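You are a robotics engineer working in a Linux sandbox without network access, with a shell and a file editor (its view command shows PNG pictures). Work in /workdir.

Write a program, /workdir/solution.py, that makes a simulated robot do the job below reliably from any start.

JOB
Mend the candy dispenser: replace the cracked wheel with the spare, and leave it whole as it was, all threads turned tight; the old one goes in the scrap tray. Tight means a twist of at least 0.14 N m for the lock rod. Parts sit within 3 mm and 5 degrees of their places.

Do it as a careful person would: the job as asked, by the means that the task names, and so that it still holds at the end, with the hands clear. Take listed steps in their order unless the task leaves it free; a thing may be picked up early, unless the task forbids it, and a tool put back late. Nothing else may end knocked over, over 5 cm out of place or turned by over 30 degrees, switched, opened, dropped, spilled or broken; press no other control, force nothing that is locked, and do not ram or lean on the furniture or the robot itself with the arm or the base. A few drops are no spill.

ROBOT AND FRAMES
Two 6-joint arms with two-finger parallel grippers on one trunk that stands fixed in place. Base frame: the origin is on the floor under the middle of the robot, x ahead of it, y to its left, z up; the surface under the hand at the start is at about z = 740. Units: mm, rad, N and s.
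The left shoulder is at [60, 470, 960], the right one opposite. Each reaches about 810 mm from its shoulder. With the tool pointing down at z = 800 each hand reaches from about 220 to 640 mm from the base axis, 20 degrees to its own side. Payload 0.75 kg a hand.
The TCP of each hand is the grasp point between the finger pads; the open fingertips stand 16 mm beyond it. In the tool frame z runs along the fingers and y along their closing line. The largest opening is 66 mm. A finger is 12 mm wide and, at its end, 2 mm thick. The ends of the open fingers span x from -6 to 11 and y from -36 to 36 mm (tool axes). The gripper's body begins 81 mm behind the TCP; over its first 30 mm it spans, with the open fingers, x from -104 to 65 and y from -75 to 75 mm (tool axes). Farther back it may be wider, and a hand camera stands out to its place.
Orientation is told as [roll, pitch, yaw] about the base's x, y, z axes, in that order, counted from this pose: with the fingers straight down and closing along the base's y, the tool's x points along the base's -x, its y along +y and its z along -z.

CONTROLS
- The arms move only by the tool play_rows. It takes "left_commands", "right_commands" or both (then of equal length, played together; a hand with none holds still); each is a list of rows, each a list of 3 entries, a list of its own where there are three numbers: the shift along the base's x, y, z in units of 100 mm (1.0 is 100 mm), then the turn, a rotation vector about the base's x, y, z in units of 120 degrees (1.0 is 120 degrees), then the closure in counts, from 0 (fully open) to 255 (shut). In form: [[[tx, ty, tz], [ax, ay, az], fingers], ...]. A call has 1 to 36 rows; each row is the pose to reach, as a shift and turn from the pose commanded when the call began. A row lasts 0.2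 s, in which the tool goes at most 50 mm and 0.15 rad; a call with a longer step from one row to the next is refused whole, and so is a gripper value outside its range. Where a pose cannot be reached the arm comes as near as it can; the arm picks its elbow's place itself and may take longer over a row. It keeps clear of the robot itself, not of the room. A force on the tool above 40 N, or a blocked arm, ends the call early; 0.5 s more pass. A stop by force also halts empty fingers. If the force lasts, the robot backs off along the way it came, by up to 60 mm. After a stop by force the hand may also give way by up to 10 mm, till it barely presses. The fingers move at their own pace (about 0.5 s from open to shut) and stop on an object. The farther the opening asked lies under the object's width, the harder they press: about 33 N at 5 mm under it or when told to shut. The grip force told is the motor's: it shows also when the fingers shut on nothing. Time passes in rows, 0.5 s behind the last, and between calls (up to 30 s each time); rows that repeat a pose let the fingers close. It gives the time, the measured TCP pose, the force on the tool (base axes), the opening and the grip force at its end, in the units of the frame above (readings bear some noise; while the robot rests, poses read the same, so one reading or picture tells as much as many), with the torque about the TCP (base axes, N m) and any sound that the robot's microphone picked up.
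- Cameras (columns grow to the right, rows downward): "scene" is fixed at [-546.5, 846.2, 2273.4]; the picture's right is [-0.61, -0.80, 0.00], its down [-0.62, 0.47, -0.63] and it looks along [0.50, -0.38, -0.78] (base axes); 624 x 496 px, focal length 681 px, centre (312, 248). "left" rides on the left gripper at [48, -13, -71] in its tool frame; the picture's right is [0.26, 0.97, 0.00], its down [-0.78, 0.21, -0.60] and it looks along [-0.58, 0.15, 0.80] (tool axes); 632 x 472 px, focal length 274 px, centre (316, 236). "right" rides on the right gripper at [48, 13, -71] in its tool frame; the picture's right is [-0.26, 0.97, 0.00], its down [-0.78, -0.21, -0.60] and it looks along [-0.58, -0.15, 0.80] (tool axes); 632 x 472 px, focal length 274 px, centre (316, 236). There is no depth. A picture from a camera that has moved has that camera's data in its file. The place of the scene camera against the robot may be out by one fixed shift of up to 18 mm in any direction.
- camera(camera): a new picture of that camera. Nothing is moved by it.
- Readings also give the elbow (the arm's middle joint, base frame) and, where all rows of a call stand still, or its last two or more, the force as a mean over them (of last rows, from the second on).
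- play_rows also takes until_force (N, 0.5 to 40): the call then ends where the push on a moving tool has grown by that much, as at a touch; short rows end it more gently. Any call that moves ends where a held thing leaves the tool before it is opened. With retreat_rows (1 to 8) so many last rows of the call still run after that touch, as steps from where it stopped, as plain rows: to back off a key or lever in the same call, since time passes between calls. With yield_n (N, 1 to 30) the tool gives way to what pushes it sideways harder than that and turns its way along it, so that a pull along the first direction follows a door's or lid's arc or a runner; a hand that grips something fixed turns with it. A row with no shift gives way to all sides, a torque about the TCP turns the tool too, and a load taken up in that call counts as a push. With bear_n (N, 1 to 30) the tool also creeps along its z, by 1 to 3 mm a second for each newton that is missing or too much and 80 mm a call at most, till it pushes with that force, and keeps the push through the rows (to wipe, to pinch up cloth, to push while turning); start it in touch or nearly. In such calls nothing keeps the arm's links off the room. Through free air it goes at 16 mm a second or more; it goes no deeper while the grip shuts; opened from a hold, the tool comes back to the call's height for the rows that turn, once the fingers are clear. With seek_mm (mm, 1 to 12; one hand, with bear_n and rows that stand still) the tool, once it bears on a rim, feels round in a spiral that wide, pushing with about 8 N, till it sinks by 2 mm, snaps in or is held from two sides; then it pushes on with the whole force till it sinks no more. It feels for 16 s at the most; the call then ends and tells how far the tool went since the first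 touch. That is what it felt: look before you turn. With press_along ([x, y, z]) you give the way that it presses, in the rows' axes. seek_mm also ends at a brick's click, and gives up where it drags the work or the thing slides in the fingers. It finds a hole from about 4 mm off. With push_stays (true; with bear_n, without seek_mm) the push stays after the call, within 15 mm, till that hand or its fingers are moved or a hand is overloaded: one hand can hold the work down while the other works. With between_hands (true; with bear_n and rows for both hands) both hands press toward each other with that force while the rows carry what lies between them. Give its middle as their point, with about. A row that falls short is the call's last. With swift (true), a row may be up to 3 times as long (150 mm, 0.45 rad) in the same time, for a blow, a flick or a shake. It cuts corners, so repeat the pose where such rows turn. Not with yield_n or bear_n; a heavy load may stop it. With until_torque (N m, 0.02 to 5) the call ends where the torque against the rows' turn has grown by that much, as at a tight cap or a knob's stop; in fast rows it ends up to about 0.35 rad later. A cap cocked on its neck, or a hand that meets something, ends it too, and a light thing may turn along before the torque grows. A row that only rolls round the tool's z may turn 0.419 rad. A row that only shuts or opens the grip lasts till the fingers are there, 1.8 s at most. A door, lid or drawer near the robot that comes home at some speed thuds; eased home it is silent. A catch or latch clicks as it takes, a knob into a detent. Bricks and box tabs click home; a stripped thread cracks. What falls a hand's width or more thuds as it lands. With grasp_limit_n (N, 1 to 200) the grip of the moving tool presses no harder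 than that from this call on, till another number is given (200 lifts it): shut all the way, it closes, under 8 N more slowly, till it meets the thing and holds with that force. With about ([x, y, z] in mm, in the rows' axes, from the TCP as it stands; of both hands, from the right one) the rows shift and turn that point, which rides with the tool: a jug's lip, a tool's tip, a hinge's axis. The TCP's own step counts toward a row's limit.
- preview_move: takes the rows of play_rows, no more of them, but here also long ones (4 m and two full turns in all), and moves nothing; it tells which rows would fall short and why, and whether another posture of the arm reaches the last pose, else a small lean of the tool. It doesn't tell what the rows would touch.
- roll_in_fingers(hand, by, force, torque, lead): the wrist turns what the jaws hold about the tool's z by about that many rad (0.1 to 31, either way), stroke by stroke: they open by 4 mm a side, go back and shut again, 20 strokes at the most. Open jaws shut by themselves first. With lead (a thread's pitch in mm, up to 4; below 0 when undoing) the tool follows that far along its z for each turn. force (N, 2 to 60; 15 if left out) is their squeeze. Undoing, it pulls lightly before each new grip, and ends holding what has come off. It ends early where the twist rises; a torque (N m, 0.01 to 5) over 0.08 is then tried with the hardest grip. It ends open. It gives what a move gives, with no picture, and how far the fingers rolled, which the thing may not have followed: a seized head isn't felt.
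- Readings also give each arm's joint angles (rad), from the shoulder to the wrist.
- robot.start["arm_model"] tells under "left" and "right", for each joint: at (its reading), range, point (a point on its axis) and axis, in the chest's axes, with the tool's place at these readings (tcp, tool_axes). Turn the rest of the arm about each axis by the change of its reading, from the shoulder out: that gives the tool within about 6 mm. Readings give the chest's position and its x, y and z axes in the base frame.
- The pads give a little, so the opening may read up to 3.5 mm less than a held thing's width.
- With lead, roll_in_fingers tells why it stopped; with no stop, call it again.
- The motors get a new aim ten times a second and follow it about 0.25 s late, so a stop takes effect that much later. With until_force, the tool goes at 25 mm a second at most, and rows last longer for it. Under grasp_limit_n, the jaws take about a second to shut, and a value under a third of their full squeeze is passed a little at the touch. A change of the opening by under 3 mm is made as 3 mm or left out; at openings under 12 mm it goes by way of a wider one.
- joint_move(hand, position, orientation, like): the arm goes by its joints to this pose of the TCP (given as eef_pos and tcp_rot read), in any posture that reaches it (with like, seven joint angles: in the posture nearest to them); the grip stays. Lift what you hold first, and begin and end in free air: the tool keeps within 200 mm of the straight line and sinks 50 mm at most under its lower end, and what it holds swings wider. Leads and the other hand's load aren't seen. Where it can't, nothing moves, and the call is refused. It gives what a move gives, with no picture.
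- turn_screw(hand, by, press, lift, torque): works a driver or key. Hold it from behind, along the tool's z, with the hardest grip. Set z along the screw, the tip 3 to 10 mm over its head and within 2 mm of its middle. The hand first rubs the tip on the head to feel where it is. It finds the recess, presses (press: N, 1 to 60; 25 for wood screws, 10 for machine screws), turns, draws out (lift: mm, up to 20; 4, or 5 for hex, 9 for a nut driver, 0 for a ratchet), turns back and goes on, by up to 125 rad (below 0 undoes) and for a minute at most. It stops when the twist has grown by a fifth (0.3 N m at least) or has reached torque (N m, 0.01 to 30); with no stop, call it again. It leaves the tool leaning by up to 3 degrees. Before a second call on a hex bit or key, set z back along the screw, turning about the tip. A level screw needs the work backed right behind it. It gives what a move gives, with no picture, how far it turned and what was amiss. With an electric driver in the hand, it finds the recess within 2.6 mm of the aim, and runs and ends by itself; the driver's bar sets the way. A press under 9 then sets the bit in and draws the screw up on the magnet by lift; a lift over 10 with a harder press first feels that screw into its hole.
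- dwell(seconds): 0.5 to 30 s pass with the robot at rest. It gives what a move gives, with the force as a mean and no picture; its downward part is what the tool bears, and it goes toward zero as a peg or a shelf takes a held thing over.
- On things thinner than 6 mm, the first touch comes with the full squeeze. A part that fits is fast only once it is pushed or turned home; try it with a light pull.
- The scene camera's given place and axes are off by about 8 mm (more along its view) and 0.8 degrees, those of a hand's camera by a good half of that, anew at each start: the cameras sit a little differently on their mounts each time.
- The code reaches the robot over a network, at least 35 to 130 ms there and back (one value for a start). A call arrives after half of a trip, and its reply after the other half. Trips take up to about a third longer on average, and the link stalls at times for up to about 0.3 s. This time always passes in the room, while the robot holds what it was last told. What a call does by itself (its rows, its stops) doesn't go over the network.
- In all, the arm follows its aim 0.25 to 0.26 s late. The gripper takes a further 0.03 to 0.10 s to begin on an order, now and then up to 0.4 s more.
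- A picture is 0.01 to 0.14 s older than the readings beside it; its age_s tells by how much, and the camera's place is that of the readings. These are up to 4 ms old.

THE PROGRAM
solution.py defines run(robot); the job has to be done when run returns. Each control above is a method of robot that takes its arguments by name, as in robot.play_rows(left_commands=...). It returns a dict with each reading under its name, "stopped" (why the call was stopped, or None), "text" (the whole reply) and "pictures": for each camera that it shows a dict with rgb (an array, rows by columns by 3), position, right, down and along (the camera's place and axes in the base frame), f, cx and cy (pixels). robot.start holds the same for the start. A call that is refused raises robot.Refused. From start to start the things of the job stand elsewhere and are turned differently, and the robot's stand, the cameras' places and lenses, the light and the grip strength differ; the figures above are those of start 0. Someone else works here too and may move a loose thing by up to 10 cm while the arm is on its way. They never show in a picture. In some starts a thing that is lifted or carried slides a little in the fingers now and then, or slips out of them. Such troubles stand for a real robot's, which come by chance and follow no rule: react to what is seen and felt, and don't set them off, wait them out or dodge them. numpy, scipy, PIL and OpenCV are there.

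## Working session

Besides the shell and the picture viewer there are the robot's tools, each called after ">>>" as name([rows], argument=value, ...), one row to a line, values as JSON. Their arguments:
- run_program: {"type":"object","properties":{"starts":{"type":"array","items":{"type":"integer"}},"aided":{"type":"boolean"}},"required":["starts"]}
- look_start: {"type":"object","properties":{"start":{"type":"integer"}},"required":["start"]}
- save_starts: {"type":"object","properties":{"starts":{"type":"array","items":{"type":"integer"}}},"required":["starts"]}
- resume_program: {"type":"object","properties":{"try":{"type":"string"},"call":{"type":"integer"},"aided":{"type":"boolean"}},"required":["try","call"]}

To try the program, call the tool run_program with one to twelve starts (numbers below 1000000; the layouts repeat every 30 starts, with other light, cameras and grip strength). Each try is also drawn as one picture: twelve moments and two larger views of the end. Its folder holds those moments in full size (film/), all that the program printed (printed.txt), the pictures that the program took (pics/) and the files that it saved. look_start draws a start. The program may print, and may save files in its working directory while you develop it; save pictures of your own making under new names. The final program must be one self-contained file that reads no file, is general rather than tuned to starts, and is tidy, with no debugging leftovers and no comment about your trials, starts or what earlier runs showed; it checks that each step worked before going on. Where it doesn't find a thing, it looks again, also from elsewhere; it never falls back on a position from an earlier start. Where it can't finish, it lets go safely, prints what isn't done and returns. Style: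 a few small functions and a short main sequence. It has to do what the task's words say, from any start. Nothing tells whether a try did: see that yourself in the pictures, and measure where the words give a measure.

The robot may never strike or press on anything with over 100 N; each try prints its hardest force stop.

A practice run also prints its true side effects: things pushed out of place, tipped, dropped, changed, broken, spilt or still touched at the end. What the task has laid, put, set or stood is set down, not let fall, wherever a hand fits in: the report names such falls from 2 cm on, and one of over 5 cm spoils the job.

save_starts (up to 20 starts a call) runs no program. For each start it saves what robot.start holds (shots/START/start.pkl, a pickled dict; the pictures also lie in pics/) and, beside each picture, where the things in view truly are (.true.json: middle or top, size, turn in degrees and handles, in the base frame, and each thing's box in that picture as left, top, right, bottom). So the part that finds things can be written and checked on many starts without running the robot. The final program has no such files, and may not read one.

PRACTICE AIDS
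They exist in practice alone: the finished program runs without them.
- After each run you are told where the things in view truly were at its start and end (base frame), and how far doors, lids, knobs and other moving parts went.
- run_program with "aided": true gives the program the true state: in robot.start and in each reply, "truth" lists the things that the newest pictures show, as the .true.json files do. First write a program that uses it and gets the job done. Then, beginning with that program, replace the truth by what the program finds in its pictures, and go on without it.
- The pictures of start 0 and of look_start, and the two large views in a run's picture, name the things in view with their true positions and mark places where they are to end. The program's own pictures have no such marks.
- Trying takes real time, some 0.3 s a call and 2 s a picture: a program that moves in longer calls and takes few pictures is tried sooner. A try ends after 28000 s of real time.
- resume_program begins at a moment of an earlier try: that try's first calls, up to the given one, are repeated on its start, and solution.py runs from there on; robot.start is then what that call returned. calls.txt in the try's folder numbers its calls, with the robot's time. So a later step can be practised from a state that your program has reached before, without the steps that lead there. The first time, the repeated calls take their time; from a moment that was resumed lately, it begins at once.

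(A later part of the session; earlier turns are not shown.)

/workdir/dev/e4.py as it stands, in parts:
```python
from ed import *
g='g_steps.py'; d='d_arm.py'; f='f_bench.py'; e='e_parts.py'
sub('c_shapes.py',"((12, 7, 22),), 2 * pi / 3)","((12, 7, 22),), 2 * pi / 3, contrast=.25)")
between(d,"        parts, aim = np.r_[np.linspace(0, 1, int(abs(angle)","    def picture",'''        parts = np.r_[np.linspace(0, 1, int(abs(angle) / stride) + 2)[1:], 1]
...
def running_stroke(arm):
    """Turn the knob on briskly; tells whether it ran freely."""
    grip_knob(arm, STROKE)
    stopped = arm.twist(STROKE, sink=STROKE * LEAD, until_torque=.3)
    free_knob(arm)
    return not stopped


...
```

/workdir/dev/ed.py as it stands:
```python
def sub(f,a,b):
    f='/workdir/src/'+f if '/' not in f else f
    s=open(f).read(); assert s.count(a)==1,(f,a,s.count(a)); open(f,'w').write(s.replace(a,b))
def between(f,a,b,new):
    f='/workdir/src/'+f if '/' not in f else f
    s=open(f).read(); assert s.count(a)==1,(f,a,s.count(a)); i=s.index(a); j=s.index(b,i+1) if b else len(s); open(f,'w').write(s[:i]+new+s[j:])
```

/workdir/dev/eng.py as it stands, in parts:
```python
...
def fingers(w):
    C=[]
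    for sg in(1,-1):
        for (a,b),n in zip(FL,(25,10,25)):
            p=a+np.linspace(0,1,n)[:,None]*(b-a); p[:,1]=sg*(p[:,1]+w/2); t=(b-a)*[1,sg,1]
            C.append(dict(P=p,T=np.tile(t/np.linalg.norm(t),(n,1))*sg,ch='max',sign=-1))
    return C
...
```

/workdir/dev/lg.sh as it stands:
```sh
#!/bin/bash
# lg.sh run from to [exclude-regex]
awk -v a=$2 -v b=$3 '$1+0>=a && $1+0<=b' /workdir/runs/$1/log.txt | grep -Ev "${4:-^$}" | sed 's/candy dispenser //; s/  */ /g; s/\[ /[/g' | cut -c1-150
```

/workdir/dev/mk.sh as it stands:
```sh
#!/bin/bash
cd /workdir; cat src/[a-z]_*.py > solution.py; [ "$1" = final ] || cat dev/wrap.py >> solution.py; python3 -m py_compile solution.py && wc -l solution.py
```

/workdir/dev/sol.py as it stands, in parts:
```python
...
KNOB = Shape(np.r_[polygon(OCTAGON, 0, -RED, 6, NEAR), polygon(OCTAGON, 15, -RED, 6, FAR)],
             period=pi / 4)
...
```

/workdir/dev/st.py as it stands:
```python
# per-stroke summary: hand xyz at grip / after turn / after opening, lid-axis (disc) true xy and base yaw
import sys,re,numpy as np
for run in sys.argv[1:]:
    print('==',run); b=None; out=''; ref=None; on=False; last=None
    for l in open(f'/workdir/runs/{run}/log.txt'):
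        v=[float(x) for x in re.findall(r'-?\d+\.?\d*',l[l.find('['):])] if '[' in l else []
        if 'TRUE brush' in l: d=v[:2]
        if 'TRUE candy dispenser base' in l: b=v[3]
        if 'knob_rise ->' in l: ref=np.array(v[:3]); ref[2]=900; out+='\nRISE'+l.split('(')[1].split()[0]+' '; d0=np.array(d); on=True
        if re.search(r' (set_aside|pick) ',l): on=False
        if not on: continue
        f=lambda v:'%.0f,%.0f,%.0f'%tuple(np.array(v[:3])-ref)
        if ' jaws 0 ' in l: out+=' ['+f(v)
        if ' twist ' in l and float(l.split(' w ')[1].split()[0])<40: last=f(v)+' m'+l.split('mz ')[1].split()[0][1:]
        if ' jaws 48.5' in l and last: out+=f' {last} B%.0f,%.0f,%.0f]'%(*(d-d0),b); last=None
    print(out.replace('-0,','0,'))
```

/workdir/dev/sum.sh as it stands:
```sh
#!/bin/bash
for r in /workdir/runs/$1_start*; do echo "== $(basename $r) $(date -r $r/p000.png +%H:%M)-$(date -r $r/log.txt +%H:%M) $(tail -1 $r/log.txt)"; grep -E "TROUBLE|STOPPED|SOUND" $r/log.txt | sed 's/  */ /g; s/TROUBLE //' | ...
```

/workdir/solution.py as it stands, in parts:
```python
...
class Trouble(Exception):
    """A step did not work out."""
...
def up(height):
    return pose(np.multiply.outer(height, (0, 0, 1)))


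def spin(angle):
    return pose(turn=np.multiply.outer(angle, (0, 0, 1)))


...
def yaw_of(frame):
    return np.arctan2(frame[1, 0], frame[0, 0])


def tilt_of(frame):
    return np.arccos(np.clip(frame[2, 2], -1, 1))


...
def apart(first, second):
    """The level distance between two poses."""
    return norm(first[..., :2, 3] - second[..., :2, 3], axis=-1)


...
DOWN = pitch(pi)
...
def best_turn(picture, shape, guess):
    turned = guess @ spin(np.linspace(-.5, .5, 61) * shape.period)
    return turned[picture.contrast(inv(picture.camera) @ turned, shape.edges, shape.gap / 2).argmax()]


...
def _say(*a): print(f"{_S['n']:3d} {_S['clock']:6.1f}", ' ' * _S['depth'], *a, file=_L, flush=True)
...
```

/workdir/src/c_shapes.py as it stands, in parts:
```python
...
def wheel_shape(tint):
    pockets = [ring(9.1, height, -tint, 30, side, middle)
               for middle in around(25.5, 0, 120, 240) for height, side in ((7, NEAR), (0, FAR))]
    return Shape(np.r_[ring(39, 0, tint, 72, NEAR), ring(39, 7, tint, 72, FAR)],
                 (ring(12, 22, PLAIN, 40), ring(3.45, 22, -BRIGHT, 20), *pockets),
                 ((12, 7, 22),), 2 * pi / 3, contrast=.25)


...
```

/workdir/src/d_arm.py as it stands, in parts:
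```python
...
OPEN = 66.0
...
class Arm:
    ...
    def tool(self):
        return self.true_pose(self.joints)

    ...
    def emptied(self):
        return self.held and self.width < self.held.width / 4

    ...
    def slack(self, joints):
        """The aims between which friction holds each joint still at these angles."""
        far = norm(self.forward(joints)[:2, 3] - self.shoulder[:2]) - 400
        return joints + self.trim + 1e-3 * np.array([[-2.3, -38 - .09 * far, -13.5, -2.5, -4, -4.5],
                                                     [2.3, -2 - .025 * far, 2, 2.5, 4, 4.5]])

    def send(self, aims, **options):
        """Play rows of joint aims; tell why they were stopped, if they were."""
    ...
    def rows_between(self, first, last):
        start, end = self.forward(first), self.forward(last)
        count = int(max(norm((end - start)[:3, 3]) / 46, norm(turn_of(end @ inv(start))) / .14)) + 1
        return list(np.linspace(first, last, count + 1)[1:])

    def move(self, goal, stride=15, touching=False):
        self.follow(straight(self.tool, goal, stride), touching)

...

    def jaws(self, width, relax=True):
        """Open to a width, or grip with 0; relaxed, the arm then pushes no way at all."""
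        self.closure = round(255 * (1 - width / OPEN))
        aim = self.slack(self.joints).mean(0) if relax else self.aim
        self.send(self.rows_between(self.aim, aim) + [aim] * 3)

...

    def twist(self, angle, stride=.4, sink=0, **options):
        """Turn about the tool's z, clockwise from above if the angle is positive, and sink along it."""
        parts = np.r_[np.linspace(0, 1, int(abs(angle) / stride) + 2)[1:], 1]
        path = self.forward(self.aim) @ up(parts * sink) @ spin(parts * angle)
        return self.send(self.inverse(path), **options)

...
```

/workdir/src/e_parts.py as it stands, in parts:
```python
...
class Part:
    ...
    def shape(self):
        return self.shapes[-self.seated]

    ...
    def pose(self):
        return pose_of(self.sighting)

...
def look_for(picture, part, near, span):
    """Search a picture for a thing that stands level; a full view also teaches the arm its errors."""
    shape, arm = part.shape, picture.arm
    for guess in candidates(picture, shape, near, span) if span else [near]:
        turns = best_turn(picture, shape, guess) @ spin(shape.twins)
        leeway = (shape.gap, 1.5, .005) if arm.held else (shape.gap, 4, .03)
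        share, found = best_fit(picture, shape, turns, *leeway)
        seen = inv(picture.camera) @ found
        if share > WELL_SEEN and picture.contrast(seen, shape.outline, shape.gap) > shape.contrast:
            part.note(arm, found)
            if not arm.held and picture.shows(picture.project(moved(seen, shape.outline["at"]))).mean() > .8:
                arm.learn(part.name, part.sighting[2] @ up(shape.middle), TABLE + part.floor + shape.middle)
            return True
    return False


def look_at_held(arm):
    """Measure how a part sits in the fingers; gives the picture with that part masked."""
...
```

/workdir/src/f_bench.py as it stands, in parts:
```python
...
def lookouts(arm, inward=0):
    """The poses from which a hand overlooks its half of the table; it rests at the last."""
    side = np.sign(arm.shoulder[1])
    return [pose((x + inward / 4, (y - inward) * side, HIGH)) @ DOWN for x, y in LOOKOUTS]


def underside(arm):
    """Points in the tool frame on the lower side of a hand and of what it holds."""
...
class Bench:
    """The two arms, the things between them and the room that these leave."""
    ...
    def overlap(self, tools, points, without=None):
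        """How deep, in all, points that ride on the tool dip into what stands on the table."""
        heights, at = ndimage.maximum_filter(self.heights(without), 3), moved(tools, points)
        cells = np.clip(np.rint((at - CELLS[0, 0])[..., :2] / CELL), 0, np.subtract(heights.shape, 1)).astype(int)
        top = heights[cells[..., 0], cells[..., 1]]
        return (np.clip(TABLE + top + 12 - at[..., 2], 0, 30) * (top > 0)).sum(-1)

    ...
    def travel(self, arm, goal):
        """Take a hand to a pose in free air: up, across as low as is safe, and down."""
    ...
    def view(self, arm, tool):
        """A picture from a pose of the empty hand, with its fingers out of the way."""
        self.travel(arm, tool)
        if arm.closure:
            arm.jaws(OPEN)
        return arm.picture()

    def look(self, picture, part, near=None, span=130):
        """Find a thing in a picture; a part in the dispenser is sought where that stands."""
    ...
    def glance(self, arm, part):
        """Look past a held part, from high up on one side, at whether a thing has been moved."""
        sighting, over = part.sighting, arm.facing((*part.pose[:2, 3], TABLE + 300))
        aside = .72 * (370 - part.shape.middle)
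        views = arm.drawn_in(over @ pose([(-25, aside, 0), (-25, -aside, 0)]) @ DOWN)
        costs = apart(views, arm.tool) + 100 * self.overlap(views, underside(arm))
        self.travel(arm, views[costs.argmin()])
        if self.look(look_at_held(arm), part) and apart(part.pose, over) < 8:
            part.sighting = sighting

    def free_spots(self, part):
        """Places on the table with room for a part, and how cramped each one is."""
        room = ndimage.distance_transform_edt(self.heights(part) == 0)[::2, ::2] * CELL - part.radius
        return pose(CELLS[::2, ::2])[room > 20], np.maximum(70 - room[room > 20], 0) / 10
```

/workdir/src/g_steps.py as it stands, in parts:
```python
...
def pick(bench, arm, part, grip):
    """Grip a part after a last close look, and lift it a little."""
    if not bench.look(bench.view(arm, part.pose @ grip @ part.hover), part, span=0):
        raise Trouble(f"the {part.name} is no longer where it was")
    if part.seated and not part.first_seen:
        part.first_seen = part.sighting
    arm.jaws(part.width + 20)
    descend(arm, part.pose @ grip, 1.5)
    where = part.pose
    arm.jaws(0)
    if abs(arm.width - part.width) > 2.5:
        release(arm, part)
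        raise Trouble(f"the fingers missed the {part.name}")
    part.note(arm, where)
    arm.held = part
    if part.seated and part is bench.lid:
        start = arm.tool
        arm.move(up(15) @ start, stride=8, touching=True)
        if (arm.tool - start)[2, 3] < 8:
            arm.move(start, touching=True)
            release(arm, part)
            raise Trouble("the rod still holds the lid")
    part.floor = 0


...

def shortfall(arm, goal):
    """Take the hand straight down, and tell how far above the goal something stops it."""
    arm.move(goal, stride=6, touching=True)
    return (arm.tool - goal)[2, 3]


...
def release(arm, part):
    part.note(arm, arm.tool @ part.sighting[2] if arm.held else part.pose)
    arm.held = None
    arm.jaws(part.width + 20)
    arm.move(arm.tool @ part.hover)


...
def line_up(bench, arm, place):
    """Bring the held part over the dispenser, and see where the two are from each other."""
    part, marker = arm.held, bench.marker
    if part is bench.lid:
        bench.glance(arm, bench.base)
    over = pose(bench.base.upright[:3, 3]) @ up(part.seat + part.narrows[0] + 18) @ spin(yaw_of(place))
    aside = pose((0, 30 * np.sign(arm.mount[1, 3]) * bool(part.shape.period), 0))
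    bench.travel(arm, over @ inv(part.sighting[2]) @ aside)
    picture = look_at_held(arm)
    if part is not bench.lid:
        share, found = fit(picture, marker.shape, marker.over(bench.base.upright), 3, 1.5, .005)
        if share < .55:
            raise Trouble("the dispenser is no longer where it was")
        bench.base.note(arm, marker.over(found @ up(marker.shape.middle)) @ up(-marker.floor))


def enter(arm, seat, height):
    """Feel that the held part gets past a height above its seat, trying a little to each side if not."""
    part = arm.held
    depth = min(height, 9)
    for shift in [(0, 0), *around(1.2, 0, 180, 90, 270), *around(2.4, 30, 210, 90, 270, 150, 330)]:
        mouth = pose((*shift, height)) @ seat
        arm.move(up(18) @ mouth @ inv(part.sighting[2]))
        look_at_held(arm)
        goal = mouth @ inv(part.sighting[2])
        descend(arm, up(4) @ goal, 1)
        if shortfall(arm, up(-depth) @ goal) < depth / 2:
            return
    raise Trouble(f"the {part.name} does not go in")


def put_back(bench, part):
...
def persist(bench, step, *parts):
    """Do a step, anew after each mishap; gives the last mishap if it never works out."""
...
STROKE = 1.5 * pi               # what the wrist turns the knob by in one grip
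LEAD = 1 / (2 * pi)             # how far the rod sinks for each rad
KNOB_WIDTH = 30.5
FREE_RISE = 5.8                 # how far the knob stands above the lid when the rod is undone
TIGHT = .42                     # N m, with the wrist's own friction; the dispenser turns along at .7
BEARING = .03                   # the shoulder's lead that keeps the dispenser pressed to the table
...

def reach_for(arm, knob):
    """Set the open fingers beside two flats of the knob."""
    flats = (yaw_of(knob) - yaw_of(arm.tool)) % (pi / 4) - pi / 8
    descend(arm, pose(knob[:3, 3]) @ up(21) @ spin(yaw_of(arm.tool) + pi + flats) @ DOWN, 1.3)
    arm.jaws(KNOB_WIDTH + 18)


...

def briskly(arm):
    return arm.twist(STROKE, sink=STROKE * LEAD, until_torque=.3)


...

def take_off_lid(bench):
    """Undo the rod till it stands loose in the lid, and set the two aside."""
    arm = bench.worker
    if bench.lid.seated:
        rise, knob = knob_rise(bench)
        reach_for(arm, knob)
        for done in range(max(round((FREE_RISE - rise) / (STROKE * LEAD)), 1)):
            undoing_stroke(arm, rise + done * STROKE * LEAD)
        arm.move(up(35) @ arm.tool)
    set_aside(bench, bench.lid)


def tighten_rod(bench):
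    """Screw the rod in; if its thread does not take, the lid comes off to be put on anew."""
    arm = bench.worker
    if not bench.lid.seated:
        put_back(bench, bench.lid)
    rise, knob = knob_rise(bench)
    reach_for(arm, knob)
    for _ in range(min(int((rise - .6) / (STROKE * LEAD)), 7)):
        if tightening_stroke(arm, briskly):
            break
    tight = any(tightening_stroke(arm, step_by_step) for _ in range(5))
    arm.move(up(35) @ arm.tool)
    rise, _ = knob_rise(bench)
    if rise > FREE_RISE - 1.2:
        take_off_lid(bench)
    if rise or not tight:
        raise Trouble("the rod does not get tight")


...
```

```bash
cd /workdir
grep -h -A12 "glance left" runs/03[59]_start*/log.txt | grep "fit DISC" | sed 's/.*(\(0.[0-9]*\).* d /\1 /' | tr '\n' ';'; echo; dev/lg.sh 039_start7 191 199 'TRUE (crack|leaf|scrap)|locate|PIC' | cut -c1-110 | head -24
```

```text
191 433.6 TRUE spare [400. 140. 835. 88. 0.]
191 433.6 go 5 [403.8 137.5 849.8][-0.1 -0.1]y-31.5 miss [0.3 0.5 0.7] F6
192 435.4 TRUE spare [400. 140. 827. 88. 0.]
192 435.4 go 4 [403.7 137.7 840.9][-0.1 -0.1]y-31.5 miss [0.2 0.7 0.8] F5
193 435.4 fit WHEEL_WHITE (0.81 [401.6 138.9 815.7][0.1 -0.2]y-32.1) d [0.1 -0.1 -0.1] c0.80
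194 437.5 TRUE spare [401. 139. 821. 87. 0.]
194 437.5 go 4 [404.4 137.1 835.2][0.1 -0.3]y-31.4 miss [0.9 0. 4.1] F17
195 438.9 TRUE spare [400. 140. 821. 85. 0.]
195 438.9 jaws 41.3 41.8 [403.3 135.9 834.6][0.1 -0.6]y-31.4 F2
196 441.0 go 5 [403.4 136.2 866.9][0.2 -0.5]y-31.7 miss [0.1 -0. 0.3] F8
197 444.3 go 10 [384.6 155.9 940.4][0.3 -0. ]y-44.3 miss [1.1 0.3 -0.6] F18
198 445.7 jaws 66.0 65.8 [384.5 156. 940.5][0.1 -0. ]y-44.3 F3
199 445.7 fit BASE (0.98 [402. 137.8 739.3][-0.1 -0.1]y-152.1) d [0.5 -0.4 -0.7] c0.95
199 445.7 fit WHEEL_WHITE (0.81 [402. 138.3 810.2][-0.1 0.2]y-35.0) d [-0. 0.9 0.2] c0.91
199 445.7 fit WHEEL_WHITE (0.81 [402. 138.3 810.2][-0.1 0.1]y-34.9) d [0. 0.9 0.2] c0.91
199 445.7 sits_home spare wheel 
199 445.7 sits_home -> False
199 445.7 TROUBLE the spare wheel does not sit right
199 445.7 recover the spare wheel does not sit right 
```

```bash
cd /workdir; grep -h -A12 " glance " runs/03[59]_start*/log.txt | grep "fit DISC" | sed 's/.*(\(0.[0-9]*\).* d /\1 /; s/  */ /g' | tr '\n' ';'; python3 - <<'E'
import sys; sys.path.insert(0,'dev')
from ed import *
D='d_arm.py'; P='e_parts.py'; B='f_bench.py'; G='g_steps.py'
sub(D,'''self.width < self.held.width / 4''','''self.width < max(self.held.width - 4, .8)''')
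between(D,'''    def jaws(self''','''    def twist(''','''    def relax(self, bearing=0, rows=0):
        """Aim so that the arm pushes no way at all, or only bears down by a lead of its shoulder."""
        aim = self.slack(self.joints).mean(0) + (0, bearing, 0, 0, 0, 0)
        self.send(self.rows_between(self.aim, aim) + [aim] * rows)

    def jaws(self, width):
        """Open to a width, or grip with 0."""
        self.closure = round(255 * (1 - width / OPEN))
        self.relax(rows=3)

''')
sub(P,'''        turns = best_turn(picture, shape, guess) @ spin(shape.twins)
''','''        turns = list(best_turn(picture, shape, guess) @ spin(shape.twins)) + [guess] * bool(shape.period)
''')
sub('c_shapes.py','''2 * pi / 3, contrast=.25)''','''period=2 * pi / 3, twins=(0, pi / 3), contrast=.25)''')
between(B,'''        if self.look(look_at_held(arm), part) and''','''    def free_spots''','''        if not self.look(look_at_held(arm), part) or apart(part.pose, over) > 20:
            raise Trouble(f"the {part.name} is no longer where it was")
        part.sighting = sighting

''')
between(G,'''    if part.seated and part is bench.lid:''','''def shortfall(''','''    if part is bench.lid:
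        lift_lid(arm, part)
    part.floor = 0


def lift_lid(arm, lid):
    """Lift the lid by stages: it may be held by the rod, or slip and leave only that in the fingers."""
    start = arm.tool
    for height in (16, 37, 58, 79):
        arm.move(up(height) @ start, stride=8, touching=True)
        if (arm.tool - start)[2, 3] < 8:
            arm.move(start, touching=True)
            release(arm, lid)
            raise Trouble("the rod still holds the lid")


def descend(arm, goal, within):
    """Come down to a pose, anew from a little above while the soft joints miss it."""
    if (arm.tool - goal)[2, 3] > 50:
        arm.move(goal @ up(-35), stride=20)
    for leniency in (1, 1, 1.2, 1.4, 1.7, 2, 2.5, np.inf):
        arm.move(goal, stride=8)
        if norm((arm.tool - goal)[:3, 3] * (1, 1, .4)) < within * leniency:
            return
        arm.move(goal @ up(-15))


''')
sub(G,'''"""Grip a part after a last close look, and lift it a little."""''','''"""Grip a part after a last close look."""''')
between(G,'''def reach_for(''','''def briskly(''','''def reach_for(arm, knob, rise):
    """Set the open fingers beside two flats of the knob, clear of the lid; gives the hand's height."""
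    flats = (yaw_of(knob) - yaw_of(arm.tool)) % (pi / 4) - pi / 8
    goal = pose(knob[:3, 3]) @ up(23.5 - rise) @ spin(yaw_of(arm.tool) + pi + flats) @ DOWN
    descend(arm, up(rise / 2) @ goal, 1.3)
    free_knob(arm)
    return goal[2, 3]


def grip_knob(arm, height, angle):
    """Wind the wrist back by whole flats, to make room for a turn, and grip the knob."""
    arm.twist(round((-angle / 2 - arm.joints[5]) / (pi / 4)) * pi / 4)
    if not -3 < arm.tool[2, 3] - height < 6 or tilt_of(arm.tool @ DOWN) > .015:
        goal = pose((*arm.tool[:2, 3], height)) @ spin(yaw_of(arm.tool) + pi) @ DOWN
        arm.move(up(15) @ goal)
        descend(arm, goal, 1.3)
    arm.jaws(0)
    if abs(arm.width - KNOB_WIDTH) > 3:
        raise Trouble("the fingers missed the knob")
    arm.relax(BEARING * (angle > 0))


def free_knob(arm):
    arm.jaws(KNOB_WIDTH + 18)


def undoing_stroke(arm, height, rise):
    """Turn the knob back: gently while it is tight, and only after a trial near the thread's end."""
    grip_knob(arm, height, -STROKE)
    trial = .07 if rise else .6
    arm.twist(-trial, stride=.04)
    if rise > FREE_RISE - 1.5 and arm.torque < -.3:
        arm.twist(trial)
    else:
        arm.twist(trial - STROKE, sink=-STROKE * LEAD)
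    free_knob(arm)


''')
between(G,'''def briskly(''','''def take_off_lid(''','''def running_stroke(arm, height):
    """Turn the knob on briskly; tells whether it ran freely."""
    grip_knob(arm, height, STROKE)
    stopped = arm.twist(STROKE, sink=STROKE * LEAD, until_torque=.3)
    free_knob(arm)
    return not stopped


def feeling_stroke(arm, height):
    """Turn the knob on by steps, small ones where it goes hard; tells whether it got tight."""
    grip_knob(arm, height, STROKE)
    step, hard_steps = .03, 0
    for _ in range(60):
        step = min(1.4 * step, .16) if arm.torque < .17 else .04
        arm.twist(step, sink=step * LEAD)
        hard_steps = hard_steps + 1 if arm.torque > .21 else 0
        tight = arm.torque >= TIGHT or hard_steps >= 8
        if tight or arm.joints[5] > STROKE / 2:
            break
    free_knob(arm)
    return tight


''')
sub(G,'''        reach_for(arm, knob)
        for done''','''        height = reach_for(arm, knob, rise)
        for done''')
sub(G,'''undoing_stroke(arm, rise + done''','''undoing_stroke(arm, height, rise + done''')
between(G,'''    reach_for(arm, knob)
    for _ in range(min''','''    arm.move(up(35) @ arm.tool)
    rise, _''','''    height = reach_for(arm, knob, rise)
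    for _ in range(min(int((rise - .6) / (STROKE * LEAD)), 7)):
        if not running_stroke(arm, height):
            break
    tight = any(feeling_stroke(arm, height) and feeling_stroke(arm, height) for _ in range(5))
''')
sub(G,'''"""Screw the rod in; if its thread does not take, the lid comes off to be put on anew."""''','''"""Screw the rod in till two grips find it tight; if it does not take, the lid is put on anew."""''')
E
grep -n "relax=\|\.lean(" src/*.py; dev/mk.sh; cat > dev/exp_knob.py <<'E'

def _run(robot):
    bench = Bench(robot)
    arm = bench.worker = bench.arms[0]
    for lookout in lookouts(arm)[1:]:
        if bench.look(bench.view(arm, lookout), bench.lid, lookout, 400): break
    globals()['set_aside'] = lambda *a, **k: None
    for step in (take_off_lid, tighten_rod):
        _say('RESULT', persist(bench, step))
E
cat dev/exp_knob.py >> solution.py
```

```text
0.86 [3.3 1. 0.5] c0.99;0.70 [ 0.3 0.8 -0.8] c0.93;0.70 [-0.7 -0.6 0.2] c0.86;0.84 [ 1.9 -1.2 -1.1] c0.91;0.76 [-1.1 0.4 0.7] c0.96;0.80 [2.3 0.7 0.5] c0.95;0.84 [2.3 2.1 0.5] c0.97;0.78 [1.3 3.1 0. ] c0.89;0.81 [ 2.1 1.8 -0.1] c0.86;0.78 [2.7 2.3 0.5] c0.96;0.83 [3.5 1.9 0.2] c0.94;0.69 [-0.3 -0.2 -0.2] c0.85;0.81 [ 3.6 -1.8 -1.3] c0.99;0.70 [-2.1 2.6 0.2] c0.86;0.78 [ 1.6 -1.2 -0.4] c0.96;0.70 [1. 1. 0.3] c0.92;0.73 [ 1.1 -1.6 -0.5] c0.92;0.78 [ 1.2 -1.2 -0.2] c0.99;0.74 [-1.5 1.9 -0.3] c0.96;0.83 [-0.4 3.8 0.4] c0.97;0.71 [-0.8 2.3 -0.2] c0.93;0.74 [2.7 2. 0.1] c0.93;0.77 [ 2.7 -1.1 0.1] c0.83;0.76 [1.6 0.5 0.3] c0.81;1332 solution.py
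```

```bash
cd /workdir; python3 - <<'E'
import sys; sys.path.insert(0,'dev')
from ed import *
B='f_bench.py'
between(B,'''        self.travel(arm, views[costs.argmin()])''','''    def free_spots''','''        for view in views[costs.argsort()]:
            self.travel(arm, view)
            if self.look(look_at_held(arm), part) or self.overlap(views, underside(arm)).any():
                break
        if apart(part.pose, over) > 20:
            raise Trouble(f"the {part.name} is no longer where it was")
        part.sighting = sighting

''')
E
dev/mk.sh; cat dev/exp_knob.py >> solution.py
```

```text
1335 solution.py
```

>>> run_program(starts=[0,4,5,8,12,17,1,29], aided=true)

```text
start 0: the program ran to its end; ended at 306 s after 189 calls; force stops 0; side effects: none; picture: runs/040_start0/film.png
truly, at the start (base frame, mm): candy dispenser base middle [297.0, 203.0, 802.0], turned -29.0 degrees; spare middle [267.0, -77.0, 751.0], turned 164.0 degrees; brush disc middle [302.0, 212.0, 843.0], turned -29.0 degrees; candy dispenser globe middle [302.0, 212.0, 876.0], turned -29.0 degrees; candy dispenser lid middle [302.0, 212.0, 926.0], turned -29.0 degrees; lock rod middle [302.0, 212.0, 908.0], turned -29.0 degrees; cracked wheel middle [302.0, 212.0, 821.0], turned -29.0 degrees; scrap tray top [462.0, -177.0, 744.0], turned -106.0 degrees; leaflet middle [561.0, 453.0, 873.0], turned -74.0 degrees; scrap tray middle [462.0, -177.0, 753.0], turned -106.0 degrees
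truly, at the end (base frame, mm): candy dispenser base middle [298.0, 202.0, 802.0], turned -29.0 degrees; spare middle [267.0, -77.0, 751.0], turned 164.0 degrees; brush disc middle [304.0, 210.0, 843.0], turned -29.0 degrees; candy dispenser globe middle [304.0, 210.0, 876.0], turned -29.0 degrees; candy dispenser lid middle [304.0, 211.0, 926.0], turned -29.0 degrees; lock rod middle [303.0, 211.0, 908.0], turned 59.0 degrees; scrap tray top [462.0, -177.0, 744.0], turned -106.0 degrees; leaflet middle [561.0, 453.0, 873.0], turned -74.0 degrees

start 4: the program ran to its end; ended at 307 s after 188 calls; force stops 0; side effects: none; picture: runs/040_start4/film.png
truly, at the start (base frame, mm): candy dispenser base middle [348.0, 181.0, 802.0], turned -70.0 degrees; spare middle [279.0, 16.0, 751.0], turned -80.0 degrees; brush disc middle [358.0, 185.0, 843.0], turned -70.0 degrees; candy dispenser globe middle [358.0, 185.0, 876.0], turned -70.0 degrees; candy dispenser lid middle [358.0, 185.0, 926.0], turned -70.0 degrees; lock rod middle [358.0, 185.0, 908.0], turned -70.0 degrees; cracked wheel middle [358.0, 185.0, 821.0], turned -70.0 degrees; scrap tray top [481.0, -207.0, 744.0], turned -64.0 degrees; scrap tray middle [481.0, -207.0, 753.0], turned -64.0 degrees
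truly, at the end (base frame, mm): candy dispenser base middle [349.0, 181.0, 802.0], turned -71.0 degrees; spare middle [279.0, 16.0, 751.0], turned -80.0 degrees; brush disc middle [359.0, 184.0, 843.0], turned -71.0 degrees; candy dispenser globe middle [359.0, 185.0, 876.0], turned -71.0 degrees; candy dispenser lid middle [360.0, 185.0, 926.0], turned -71.0 degrees; lock rod middle [359.0, 184.0, 908.0], turned 19.0 degrees; cracked wheel middle [359.0, 184.0, 821.0], turned -71.0 degrees; scrap tray top [481.0, -207.0, 744.0], turned -64.0 degrees; leaflet middle [719.0, 236.0, 873.0], turned -100.0 degrees

start 5: the program ran to its end; ended at 325 s after 197 calls; force stops 0; side effects: none; picture: runs/040_start5/film.png
truly, at the start (base frame, mm): candy dispenser base middle [459.0, 148.0, 802.0], turned -91.0 degrees; spare middle [437.0, -26.0, 751.0], turned -53.0 degrees; brush disc middle [470.0, 148.0, 843.0], turned -91.0 degrees; candy dispenser globe middle [470.0, 148.0, 876.0], turned -91.0 degrees; candy dispenser lid middle [470.0, 148.0, 926.0], turned -91.0 degrees; lock rod middle [470.0, 148.0, 908.0], turned -91.0 degrees; cracked wheel middle [470.0, 148.0, 821.0], turned -91.0 degrees; scrap tray top [531.0, -240.0, 744.0], turned -93.0 degrees; scrap tray middle [531.0, -240.0, 753.0], turned -93.0 degrees
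truly, at the end (base frame, mm): candy dispenser base middle [461.0, 149.0, 802.0], turned -89.0 degrees; spare middle [437.0, -26.0, 751.0], turned -53.0 degrees; brush disc middle [471.0, 150.0, 843.0], turned -89.0 degrees; candy dispenser globe middle [471.0, 149.0, 876.0], turned -90.0 degrees; candy dispenser lid middle [472.0, 149.0, 926.0], turned -89.0 degrees; lock rod middle [471.0, 149.0, 908.0], turned -5.0 degrees; cracked wheel middle [471.0, 149.0, 821.0], turned -90.0 degrees; scrap tray top [531.0, -240.0, 744.0], turned -93.0 degrees; leaflet middle [736.0, 259.0, 873.0], turned -93.0 degrees

start 8: the program ran to its end; ended at 325 s after 195 calls; force stops 0; side effects: none; picture: runs/040_start8/film.png
truly, at the start (base frame, mm): candy dispenser base middle [435.0, 114.0, 802.0], turned -40.0 degrees; spare middle [264.0, -8.0, 751.0], turned 9.0 degrees; brush disc middle [442.0, 122.0, 843.0], turned -40.0 degrees; candy dispenser globe middle [442.0, 122.0, 876.0], turned -40.0 degrees; candy dispenser lid middle [442.0, 122.0, 926.0], turned -40.0 degrees; lock rod middle [442.0, 122.0, 908.0], turned -40.0 degrees; cracked wheel middle [442.0, 122.0, 821.0], turned -40.0 degrees; scrap tray top [475.0, -148.0, 744.0], turned -109.0 degrees; scrap tray middle [475.0, -148.0, 753.0], turned -109.0 degrees
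truly, at the end (base frame, mm): candy dispenser base middle [438.0, 115.0, 802.0], turned -42.0 degrees; spare middle [264.0, -8.0, 751.0], turned 9.0 degrees; brush disc middle [445.0, 123.0, 843.0], turned -42.0 degrees; candy dispenser globe middle [445.0, 122.0, 876.0], turned -42.0 degrees; candy dispenser lid middle [446.0, 122.0, 926.0], turned -42.0 degrees; lock rod middle [445.0, 123.0, 908.0], turned 46.0 degrees; scrap tray top [475.0, -148.0, 744.0], turned -109.0 degrees; leaflet middle [714.0, 238.0, 873.0], turned -76.0 degrees; scrap tray middle [475.0, -148.0, 753.0], turned -109.0 degrees

start 12: the program ran to its end; ended at 288 s after 180 calls; force stops 0; side effects: none; picture: runs/040_start12/film.png
truly, at the start (base frame, mm): candy dispenser base middle [415.0, 334.0, 802.0], turned -40.0 degrees; spare middle [451.0, 80.0, 751.0], turned -4.0 degrees; brush disc middle [422.0, 342.0, 843.0], turned -40.0 degrees; candy dispenser globe middle [422.0, 342.0, 876.0], turned -40.0 degrees; candy dispenser lid middle [422.0, 342.0, 926.0], turned -40.0 degrees; lock rod middle [422.0, 342.0, 908.0], turned -40.0 degrees; scrap tray top [473.0, -121.0, 744.0], turned -114.0 degrees
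truly, at the end (base frame, mm): candy dispenser base middle [416.0, 334.0, 802.0], turned -40.0 degrees; spare middle [451.0, 80.0, 751.0], turned -4.0 degrees; brush disc middle [423.0, 342.0, 843.0], turned -40.0 degrees; candy dispenser globe middle [423.0, 342.0, 876.0], turned -40.0 degrees; candy dispenser lid middle [423.0, 343.0, 926.0], turned -41.0 degrees; lock rod middle [423.0, 342.0, 908.0], turned 49.0 degrees; scrap tray top [473.0, -121.0, 744.0], turned -114.0 degrees; leaflet middle [692.0, 468.0, 873.0], turned -76.0 degrees

start 17: the program ran to its end; ended at 310 s after 186 calls; force stops 0; side effects: none; picture: runs/040_start17/film.png
truly, at the start (base frame, mm): candy dispenser base middle [427.0, 244.0, 802.0], turned -49.0 degrees; spare middle [385.0, 25.0, 751.0], turned -30.0 degrees; brush disc middle [435.0, 251.0, 843.0], turned -49.0 degrees; candy dispenser globe middle [435.0, 251.0, 876.0], turned -49.0 degrees; candy dispenser lid middle [435.0, 251.0, 926.0], turned -49.0 degrees; lock rod middle [435.0, 251.0, 908.0], turned -49.0 degrees; cracked wheel middle [435.0, 251.0, 821.0], turned -49.0 degrees; scrap tray top [490.0, -186.0, 744.0], turned -109.0 degrees; scrap tray middle [490.0, -186.0, 753.0], turned -109.0 degrees
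truly, at the end (base frame, mm): candy dispenser base middle [428.0, 244.0, 802.0], turned -49.0 degrees; spare middle [385.0, 25.0, 751.0], turned -30.0 degrees; brush disc middle [436.0, 251.0, 843.0], turned -49.0 degrees; candy dispenser globe middle [436.0, 251.0, 876.0], turned -49.0 degrees; candy dispenser lid middle [436.0, 251.0, 926.0], turned -49.0 degrees; lock rod middle [436.0, 251.0, 908.0], turned 40.0 degrees; cracked wheel middle [436.0, 251.0, 821.0], turned -49.0 degrees; leaflet middle [765.0, 232.0, 873.0], turned -103.0 degrees

start 1: the program ran to its end; ended at 282 s after 154 calls; force stops 0; side effects: none; picture: runs/040_start1/film.png
truly, at the start (base frame, mm): candy dispenser base middle [477.0, 149.0, 802.0], turned -81.0 degrees; spare middle [289.0, -22.0, 751.0], turned 43.0 degrees; brush disc middle [487.0, 150.0, 843.0], turned -81.0 degrees; candy dispenser globe middle [487.0, 150.0, 876.0], turned -81.0 degrees; candy dispenser lid middle [487.0, 150.0, 926.0], turned -81.0 degrees; lock rod middle [487.0, 150.0, 908.0], turned -81.0 degrees; scrap tray top [565.0, -246.0, 744.0], turned -99.0 degrees
truly, at the end (base frame, mm): candy dispenser base middle [477.0, 149.0, 802.0], turned -81.0 degrees; spare middle [289.0, -22.0, 751.0], turned 43.0 degrees; brush disc middle [487.0, 150.0, 843.0], turned -81.0 degrees; candy dispenser globe middle [487.0, 150.0, 876.0], turned -81.0 degrees; candy dispenser lid middle [487.0, 150.0, 926.0], turned -81.0 degrees; lock rod middle [487.0, 150.0, 908.0], turned 6.0 degrees; scrap tray top [565.0, -246.0, 744.0], turned -99.0 degrees; leaflet middle [818.0, 185.0, 873.0], turned -91.0 degrees

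start 29: the program ran to its end; ended at 296 s after 182 calls; force stops 0; side effects: none; picture: runs/040_start29/film.png
truly, at the start (base frame, mm): candy dispenser base middle [327.0, 3.0, 802.0], turned -82.0 degrees; spare middle [339.0, -205.0, 751.0], turned -59.0 degrees; brush disc middle [337.0, 4.0, 843.0], turned -82.0 degrees; candy dispenser globe middle [337.0, 4.0, 876.0], turned -82.0 degrees; candy dispenser lid middle [337.0, 4.0, 926.0], turned -82.0 degrees; lock rod middle [337.0, 4.0, 908.0], turned -82.0 degrees; cracked wheel middle [337.0, 4.0, 821.0], turned -82.0 degrees; scrap tray top [525.0, -209.0, 744.0], turned -56.0 degrees; scrap tray middle [525.0, -209.0, 753.0], turned -56.0 degrees; leaflet middle [603.0, 190.0, 873.0], turned -102.0 degrees
truly, at the end (base frame, mm): candy dispenser base middle [327.0, 3.0, 802.0], turned -81.0 degrees; spare middle [339.0, -205.0, 751.0], turned -59.0 degrees; brush disc middle [338.0, 5.0, 843.0], turned -81.0 degrees; candy dispenser globe middle [338.0, 5.0, 876.0], turned -81.0 degrees; candy dispenser lid middle [339.0, 5.0, 926.0], turned -81.0 degrees; lock rod middle [338.0, 5.0, 908.0], turned 9.0 degrees; scrap tray top [525.0, -209.0, 744.0], turned -56.0 degrees; leaflet middle [603.0, 190.0, 873.0], turned -102.0 degrees; scrap tray middle [525.0, -209.0, 753.0], turned -56.0 degrees
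```

```bash
cd /workdir; dev/sum.sh 040 8 | grep -v "^$"; python3 dev/st.py $(cd runs; ls -d 040*)
```

```text
== 040_start0 08:46-08:58 189  305.8  END cpu 3.4671338269999996
== 040_start1 08:46-08:57 154  281.9  END cpu 2.669967772
== 040_start12 08:46-08:58 180  288.2  END cpu 2.761235594
== 040_start17 08:46-08:58 186  309.9  END cpu 2.86226111
== 040_start29 08:46-08:58 182  295.7  END cpu 3.197062377
== 040_start4 08:46-08:58 188  306.5  END cpu 3.249123606
== 040_start5 08:46-08:59 197  325.0  END cpu 2.935409152
== 040_start8 08:46-08:58 195  325.3  END cpu 2.953920482
== 040_start0

RISE-0.00  [1,0,62 0,0,63 m0.04 B0,0,-29] [1,0,63 0,0,64 m0.04 B0,0,-29] [0,0,64 0,0,64 m0.04 B0,0,-29] [0,0,64 0,0,65 m0.09 B0,0,-29] [1,0,65 0,0,65 m0.05 B0,0,-29] [0,0,65 0,-1,66 m0.03 B0,0,-29] [2,0,66 0,-2,66 m0.03 B1,-1,-29] [0,-1,63 0,0,64 m0.02 B1,-1,-29]
RISE5.40  [2,-1,66 1,0,64 m.05 B0,0,-29] [1,-1,61 1,0,60 m.02 B0,0,-29] [1,0,62 0,0,61 m.08 B0,0,-29] [1,0,64 0,0,62 m.1 B0,0,-29] [1,2,62 0,0,61 m.07 B0,0,-29] [0,0,62 1,0,61 m.06 B1,0,-29] [1,-1,60 1,0,59 m.08 B1,-1,-29] [1,0,64 1,0,63 m.47 B1,-1,-29] [0,0,62 0,0,61 m.57 B1,-1,-29]
RISE0.00 
== 040_start1

RISE0.00  [0,0,63 0,0,64 m0.09 B0,0,-81] [0,0,66 0,0,66 m0.09 B0,0,-81] [0,0,69 0,0,70 m0.05 B0,0,-81] [0,0,63 0,0,64 m0.05 B0,0,-81] [0,0,62 0,0,63 m0.06 B0,0,-81] [0,0,62 0,-1,62 m0.04 B0,0,-81] [0,0,62 0,0,63 m0.1 B0,0,-81] [0,0,64 0,0,65 m0.03 B0,0,-81]
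RISE5.89  [0,0,64 0,0,64 m.11 B0,0,-81] [0,0,61 0,0,60 m.05 B0,0,-81] [0,0,62 0,0,62 m.04 B0,0,-81] [0,0,63 0,0,62 m.11 B0,0,-81] [-1,0,64 0,0,63 m.04 B0,0,-81] [-1,0,61 0,0,60 m.1 B0,0,-81] [-1,0,64 0,0,63 m.05 B0,0,-81] [0,0,63 0,0,62 m.44 B0,0,-81] [0,0,62 0,0,62 m.58 B0,0,-81]
RISE0.00 
== 040_start12

RISE0.00  [0,0,64 0,0,64 m0.04 B0,0,-40] [0,0,64 0,0,65 m0.03 B0,0,-40] [0,0,65 0,0,65 m0.04 B0,0,-40] [0,0,65 0,0,66 m0.02 B0,0,-40] [0,0,66 0,0,66 m0.05 B0,0,-40] [0,0,66 0,0,67 m0.02 B0,0,-40] [0,0,67 0,0,68 m0.02 B0,0,-40] [0,0,68 0,0,68 m0.01 B0,0,-40]
RISE5.48  [1,1,66 0,-1,64 m.1 B0,0,-40] [0,0,62 -1,-1,61 m.07 B0,0,-40] [0,-1,62 0,0,61 m.12 B0,0,-40] [0,0,60 0,-1,59 m.12 B0,0,-40] [0,-1,63 0,0,62 m.08 B0,0,-40] [0,-1,60 0,-1,59 m.05 B0,0,-40] [0,-2,63 1,0,62 m.11 B1,0,-40] [0,0,61 0,-1,60 m.61 B1,0,-40] [0,-1,64 0,-1,64 m.55 B1,0,-40]
RISE-0.00 
== 040_start17

RISE0.00  [1,0,63 0,-1,64 m0.04 B0,0,-49] [0,-1,64 0,0,64 m0.08 B0,0,-49] [1,0,64 0,0,65 m0.03 B0,0,-49] [0,0,66 0,-1,66 m0.04 B0,0,-49] [1,0,66 0,0,66 m0.04 B0,0,-49] [1,0,67 0,0,67 m0.04 B0,0,-49] [0,0,67 0,0,68 m0.05 B0,0,-49] [1,0,68 0,0,68 m0.03 B0,0,-49]
RISE5.48  [0,0,65 0,0,64 m.02 B0,0,-49] [0,-1,63 1,0,62 m.05 B0,0,-49] [0,0,63 0,0,62 m.11 B1,0,-49] [-1,0,63 0,0,62 m.06 B1,0,-49] [0,0,62 0,0,60 m.05 B1,0,-49] [0,1,62 0,0,61 m.05 B1,0,-49] [-1,-1,61 0,0,60 m.03 B1,0,-49] [0,0,65 0,0,64 m.43 B1,0,-49] [0,0,64 0,0,64 m.6 B1,0,-49]
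RISE0.00 
== 040_start29

RISE0.00  [0,0,63 0,0,64 m0.05 B0,0,-82] [0,0,66 0,0,66 m0.01 B0,0,-82] [0,0,66 0,0,67 m0.04 B0,0,-82] [0,-1,66 0,0,67 m0.04 B0,0,-82] [0,-1,67 0,0,68 m0.05 B0,0,-82] [0,0,65 0,0,65 m0.07 B0,0,-82] [-1,0,65 0,1,66 m0.04 B0,1,-81] [0,1,64 0,2,65 m0.07 B0,1,-81]
RISE5.45  [1,0,66 -1,0,65 m.07 B0,0,-81] [-1,-1,65 0,0,64 m.06 B0,0,-81] [0,-1,63 0,-1,62 m.1 B1,0,-81] [-1,0,62 0,-1,62 m.06 B1,0,-81] [-1,-1,62 0,-1,61 m.08 B1,0,-81] [-1,0,61 0,0,60 m.05 B1,0,-81] [0,0,60 0,-1,59 m.1 B1,0,-81] [0,1,64 -1,-1,63 m.56 B1,0,-81] [-1,-1,66 -1,-1,66 m.53 B1,0,-81]
RISE-0.00 
== 040_start4

RISE0.00  [1,0,63 0,-1,64 m0.02 B0,0,-70] [0,-1,64 0,0,65 m0.07 B0,0,-70] [0,0,64 0,0,65 m0.06 B0,0,-70] [0,-1,65 0,0,66 m0.03 B0,0,-70] [-1,0,66 0,0,66 m0.13 B0,0,-70] [0,0,66 0,0,67 m0.06 B0,0,-70] [-1,0,66 0,0,67 m0.08 B0,0,-70] [-1,0,66 0,0,67 m0.09 B0,0,-70]
RISE5.37  [-1,-2,64 1,0,64 m.04 B0,0,-70] [0,-2,62 2,0,62 m.06 B0,0,-70] [0,-2,64 2,0,62 m.02 B0,0,-70] [0,-1,60 0,0,59 m.1 B1,0,-70] [-1,-2,62 2,0,60 m.07 B0,0,-70] [0,1,64 0,0,63 m.08 B0,0,-70] [0,0,61 0,0,59 m.1 B0,0,-70] [0,-1,63 1,1,62 m.48 B2,-1,-71] [1,1,62 1,1,62 m.61 B1,-1,-71]
RISE0.00 
== 040_start5

RISE-0.00  [0,0,64 -1,0,65 m0.06 B0,0,-90] [-1,0,64 0,2,65 m0.09 B0,0,-90] [0,2,66 0,1,67 m0.06 B0,2,-89] [1,2,68 0,1,69 m0.08 B0,2,-89] [0,2,64 0,2,64 m0.08 B0,2,-89] [2,2,68 1,1,69 m0.01 B0,2,-89] [1,2,69 1,1,70 m0.07 B0,2,-89] [2,2,62 1,1,62 m0.05 B0,2,-89]
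RISE5.26  [0,0,64 0,0,63 m.05 B1,0,-89] [0,0,62 0,0,60 m.04 B1,0,-89] [-1,0,62 0,0,61 m.03 B1,0,-89] [0,0,61 0,0,60 m.08 B1,0,-89] [0,0,63 0,0,62 m.02 B1,0,-89] [0,0,62 0,0,61 m.06 B1,0,-89] [0,0,63 0,0,62 m.05 B1,0,-89] [0,0,63 0,0,62 m.48 B1,0,-89] [0,0,64 0,0,64 m.45 B1,0,-89]
RISE-0.00 
== 040_start8

RISE0.00  [1,0,64 -1,-1,64 m0.07 B0,1,-39] [0,0,64 -1,0,65 m0.06 B0,1,-39] [0,0,65 -1,0,66 m0.04 B0,1,-39] [0,0,65 -1,0,66 m0.1 B0,1,-39] [0,0,66 -1,0,67 m0.07 B0,1,-39] [0,0,66 -1,0,66 m0.05 B0,1,-39] [0,0,65 0,0,66 m0.1 B0,1,-39] [0,1,66 0,1,67 m0.04 B0,1,-39]
RISE5.58  [-1,-1,68 1,0,67 m.1 B0,0,-39] [0,-1,68 0,0,66 m.06 B0,0,-39] [0,-2,62 2,0,61 m.05 B2,0,-41] [1,-1,62 2,0,61 m.06 B2,0,-41] [1,-2,63 2,0,63 m.07 B2,0,-41] [2,-1,64 2,0,63 m.05 B2,0,-41] [2,-1,64 2,-1,63 m.04 B2,0,-41] [1,-2,62 3,1,62 m.33 B3,0,-42] [3,0,63 3,0,63 m.52 B3,0,-42]
RISE-0.00 
```

```bash
cd /workdir; dev/mk.sh
```

```text
1335 solution.py
```

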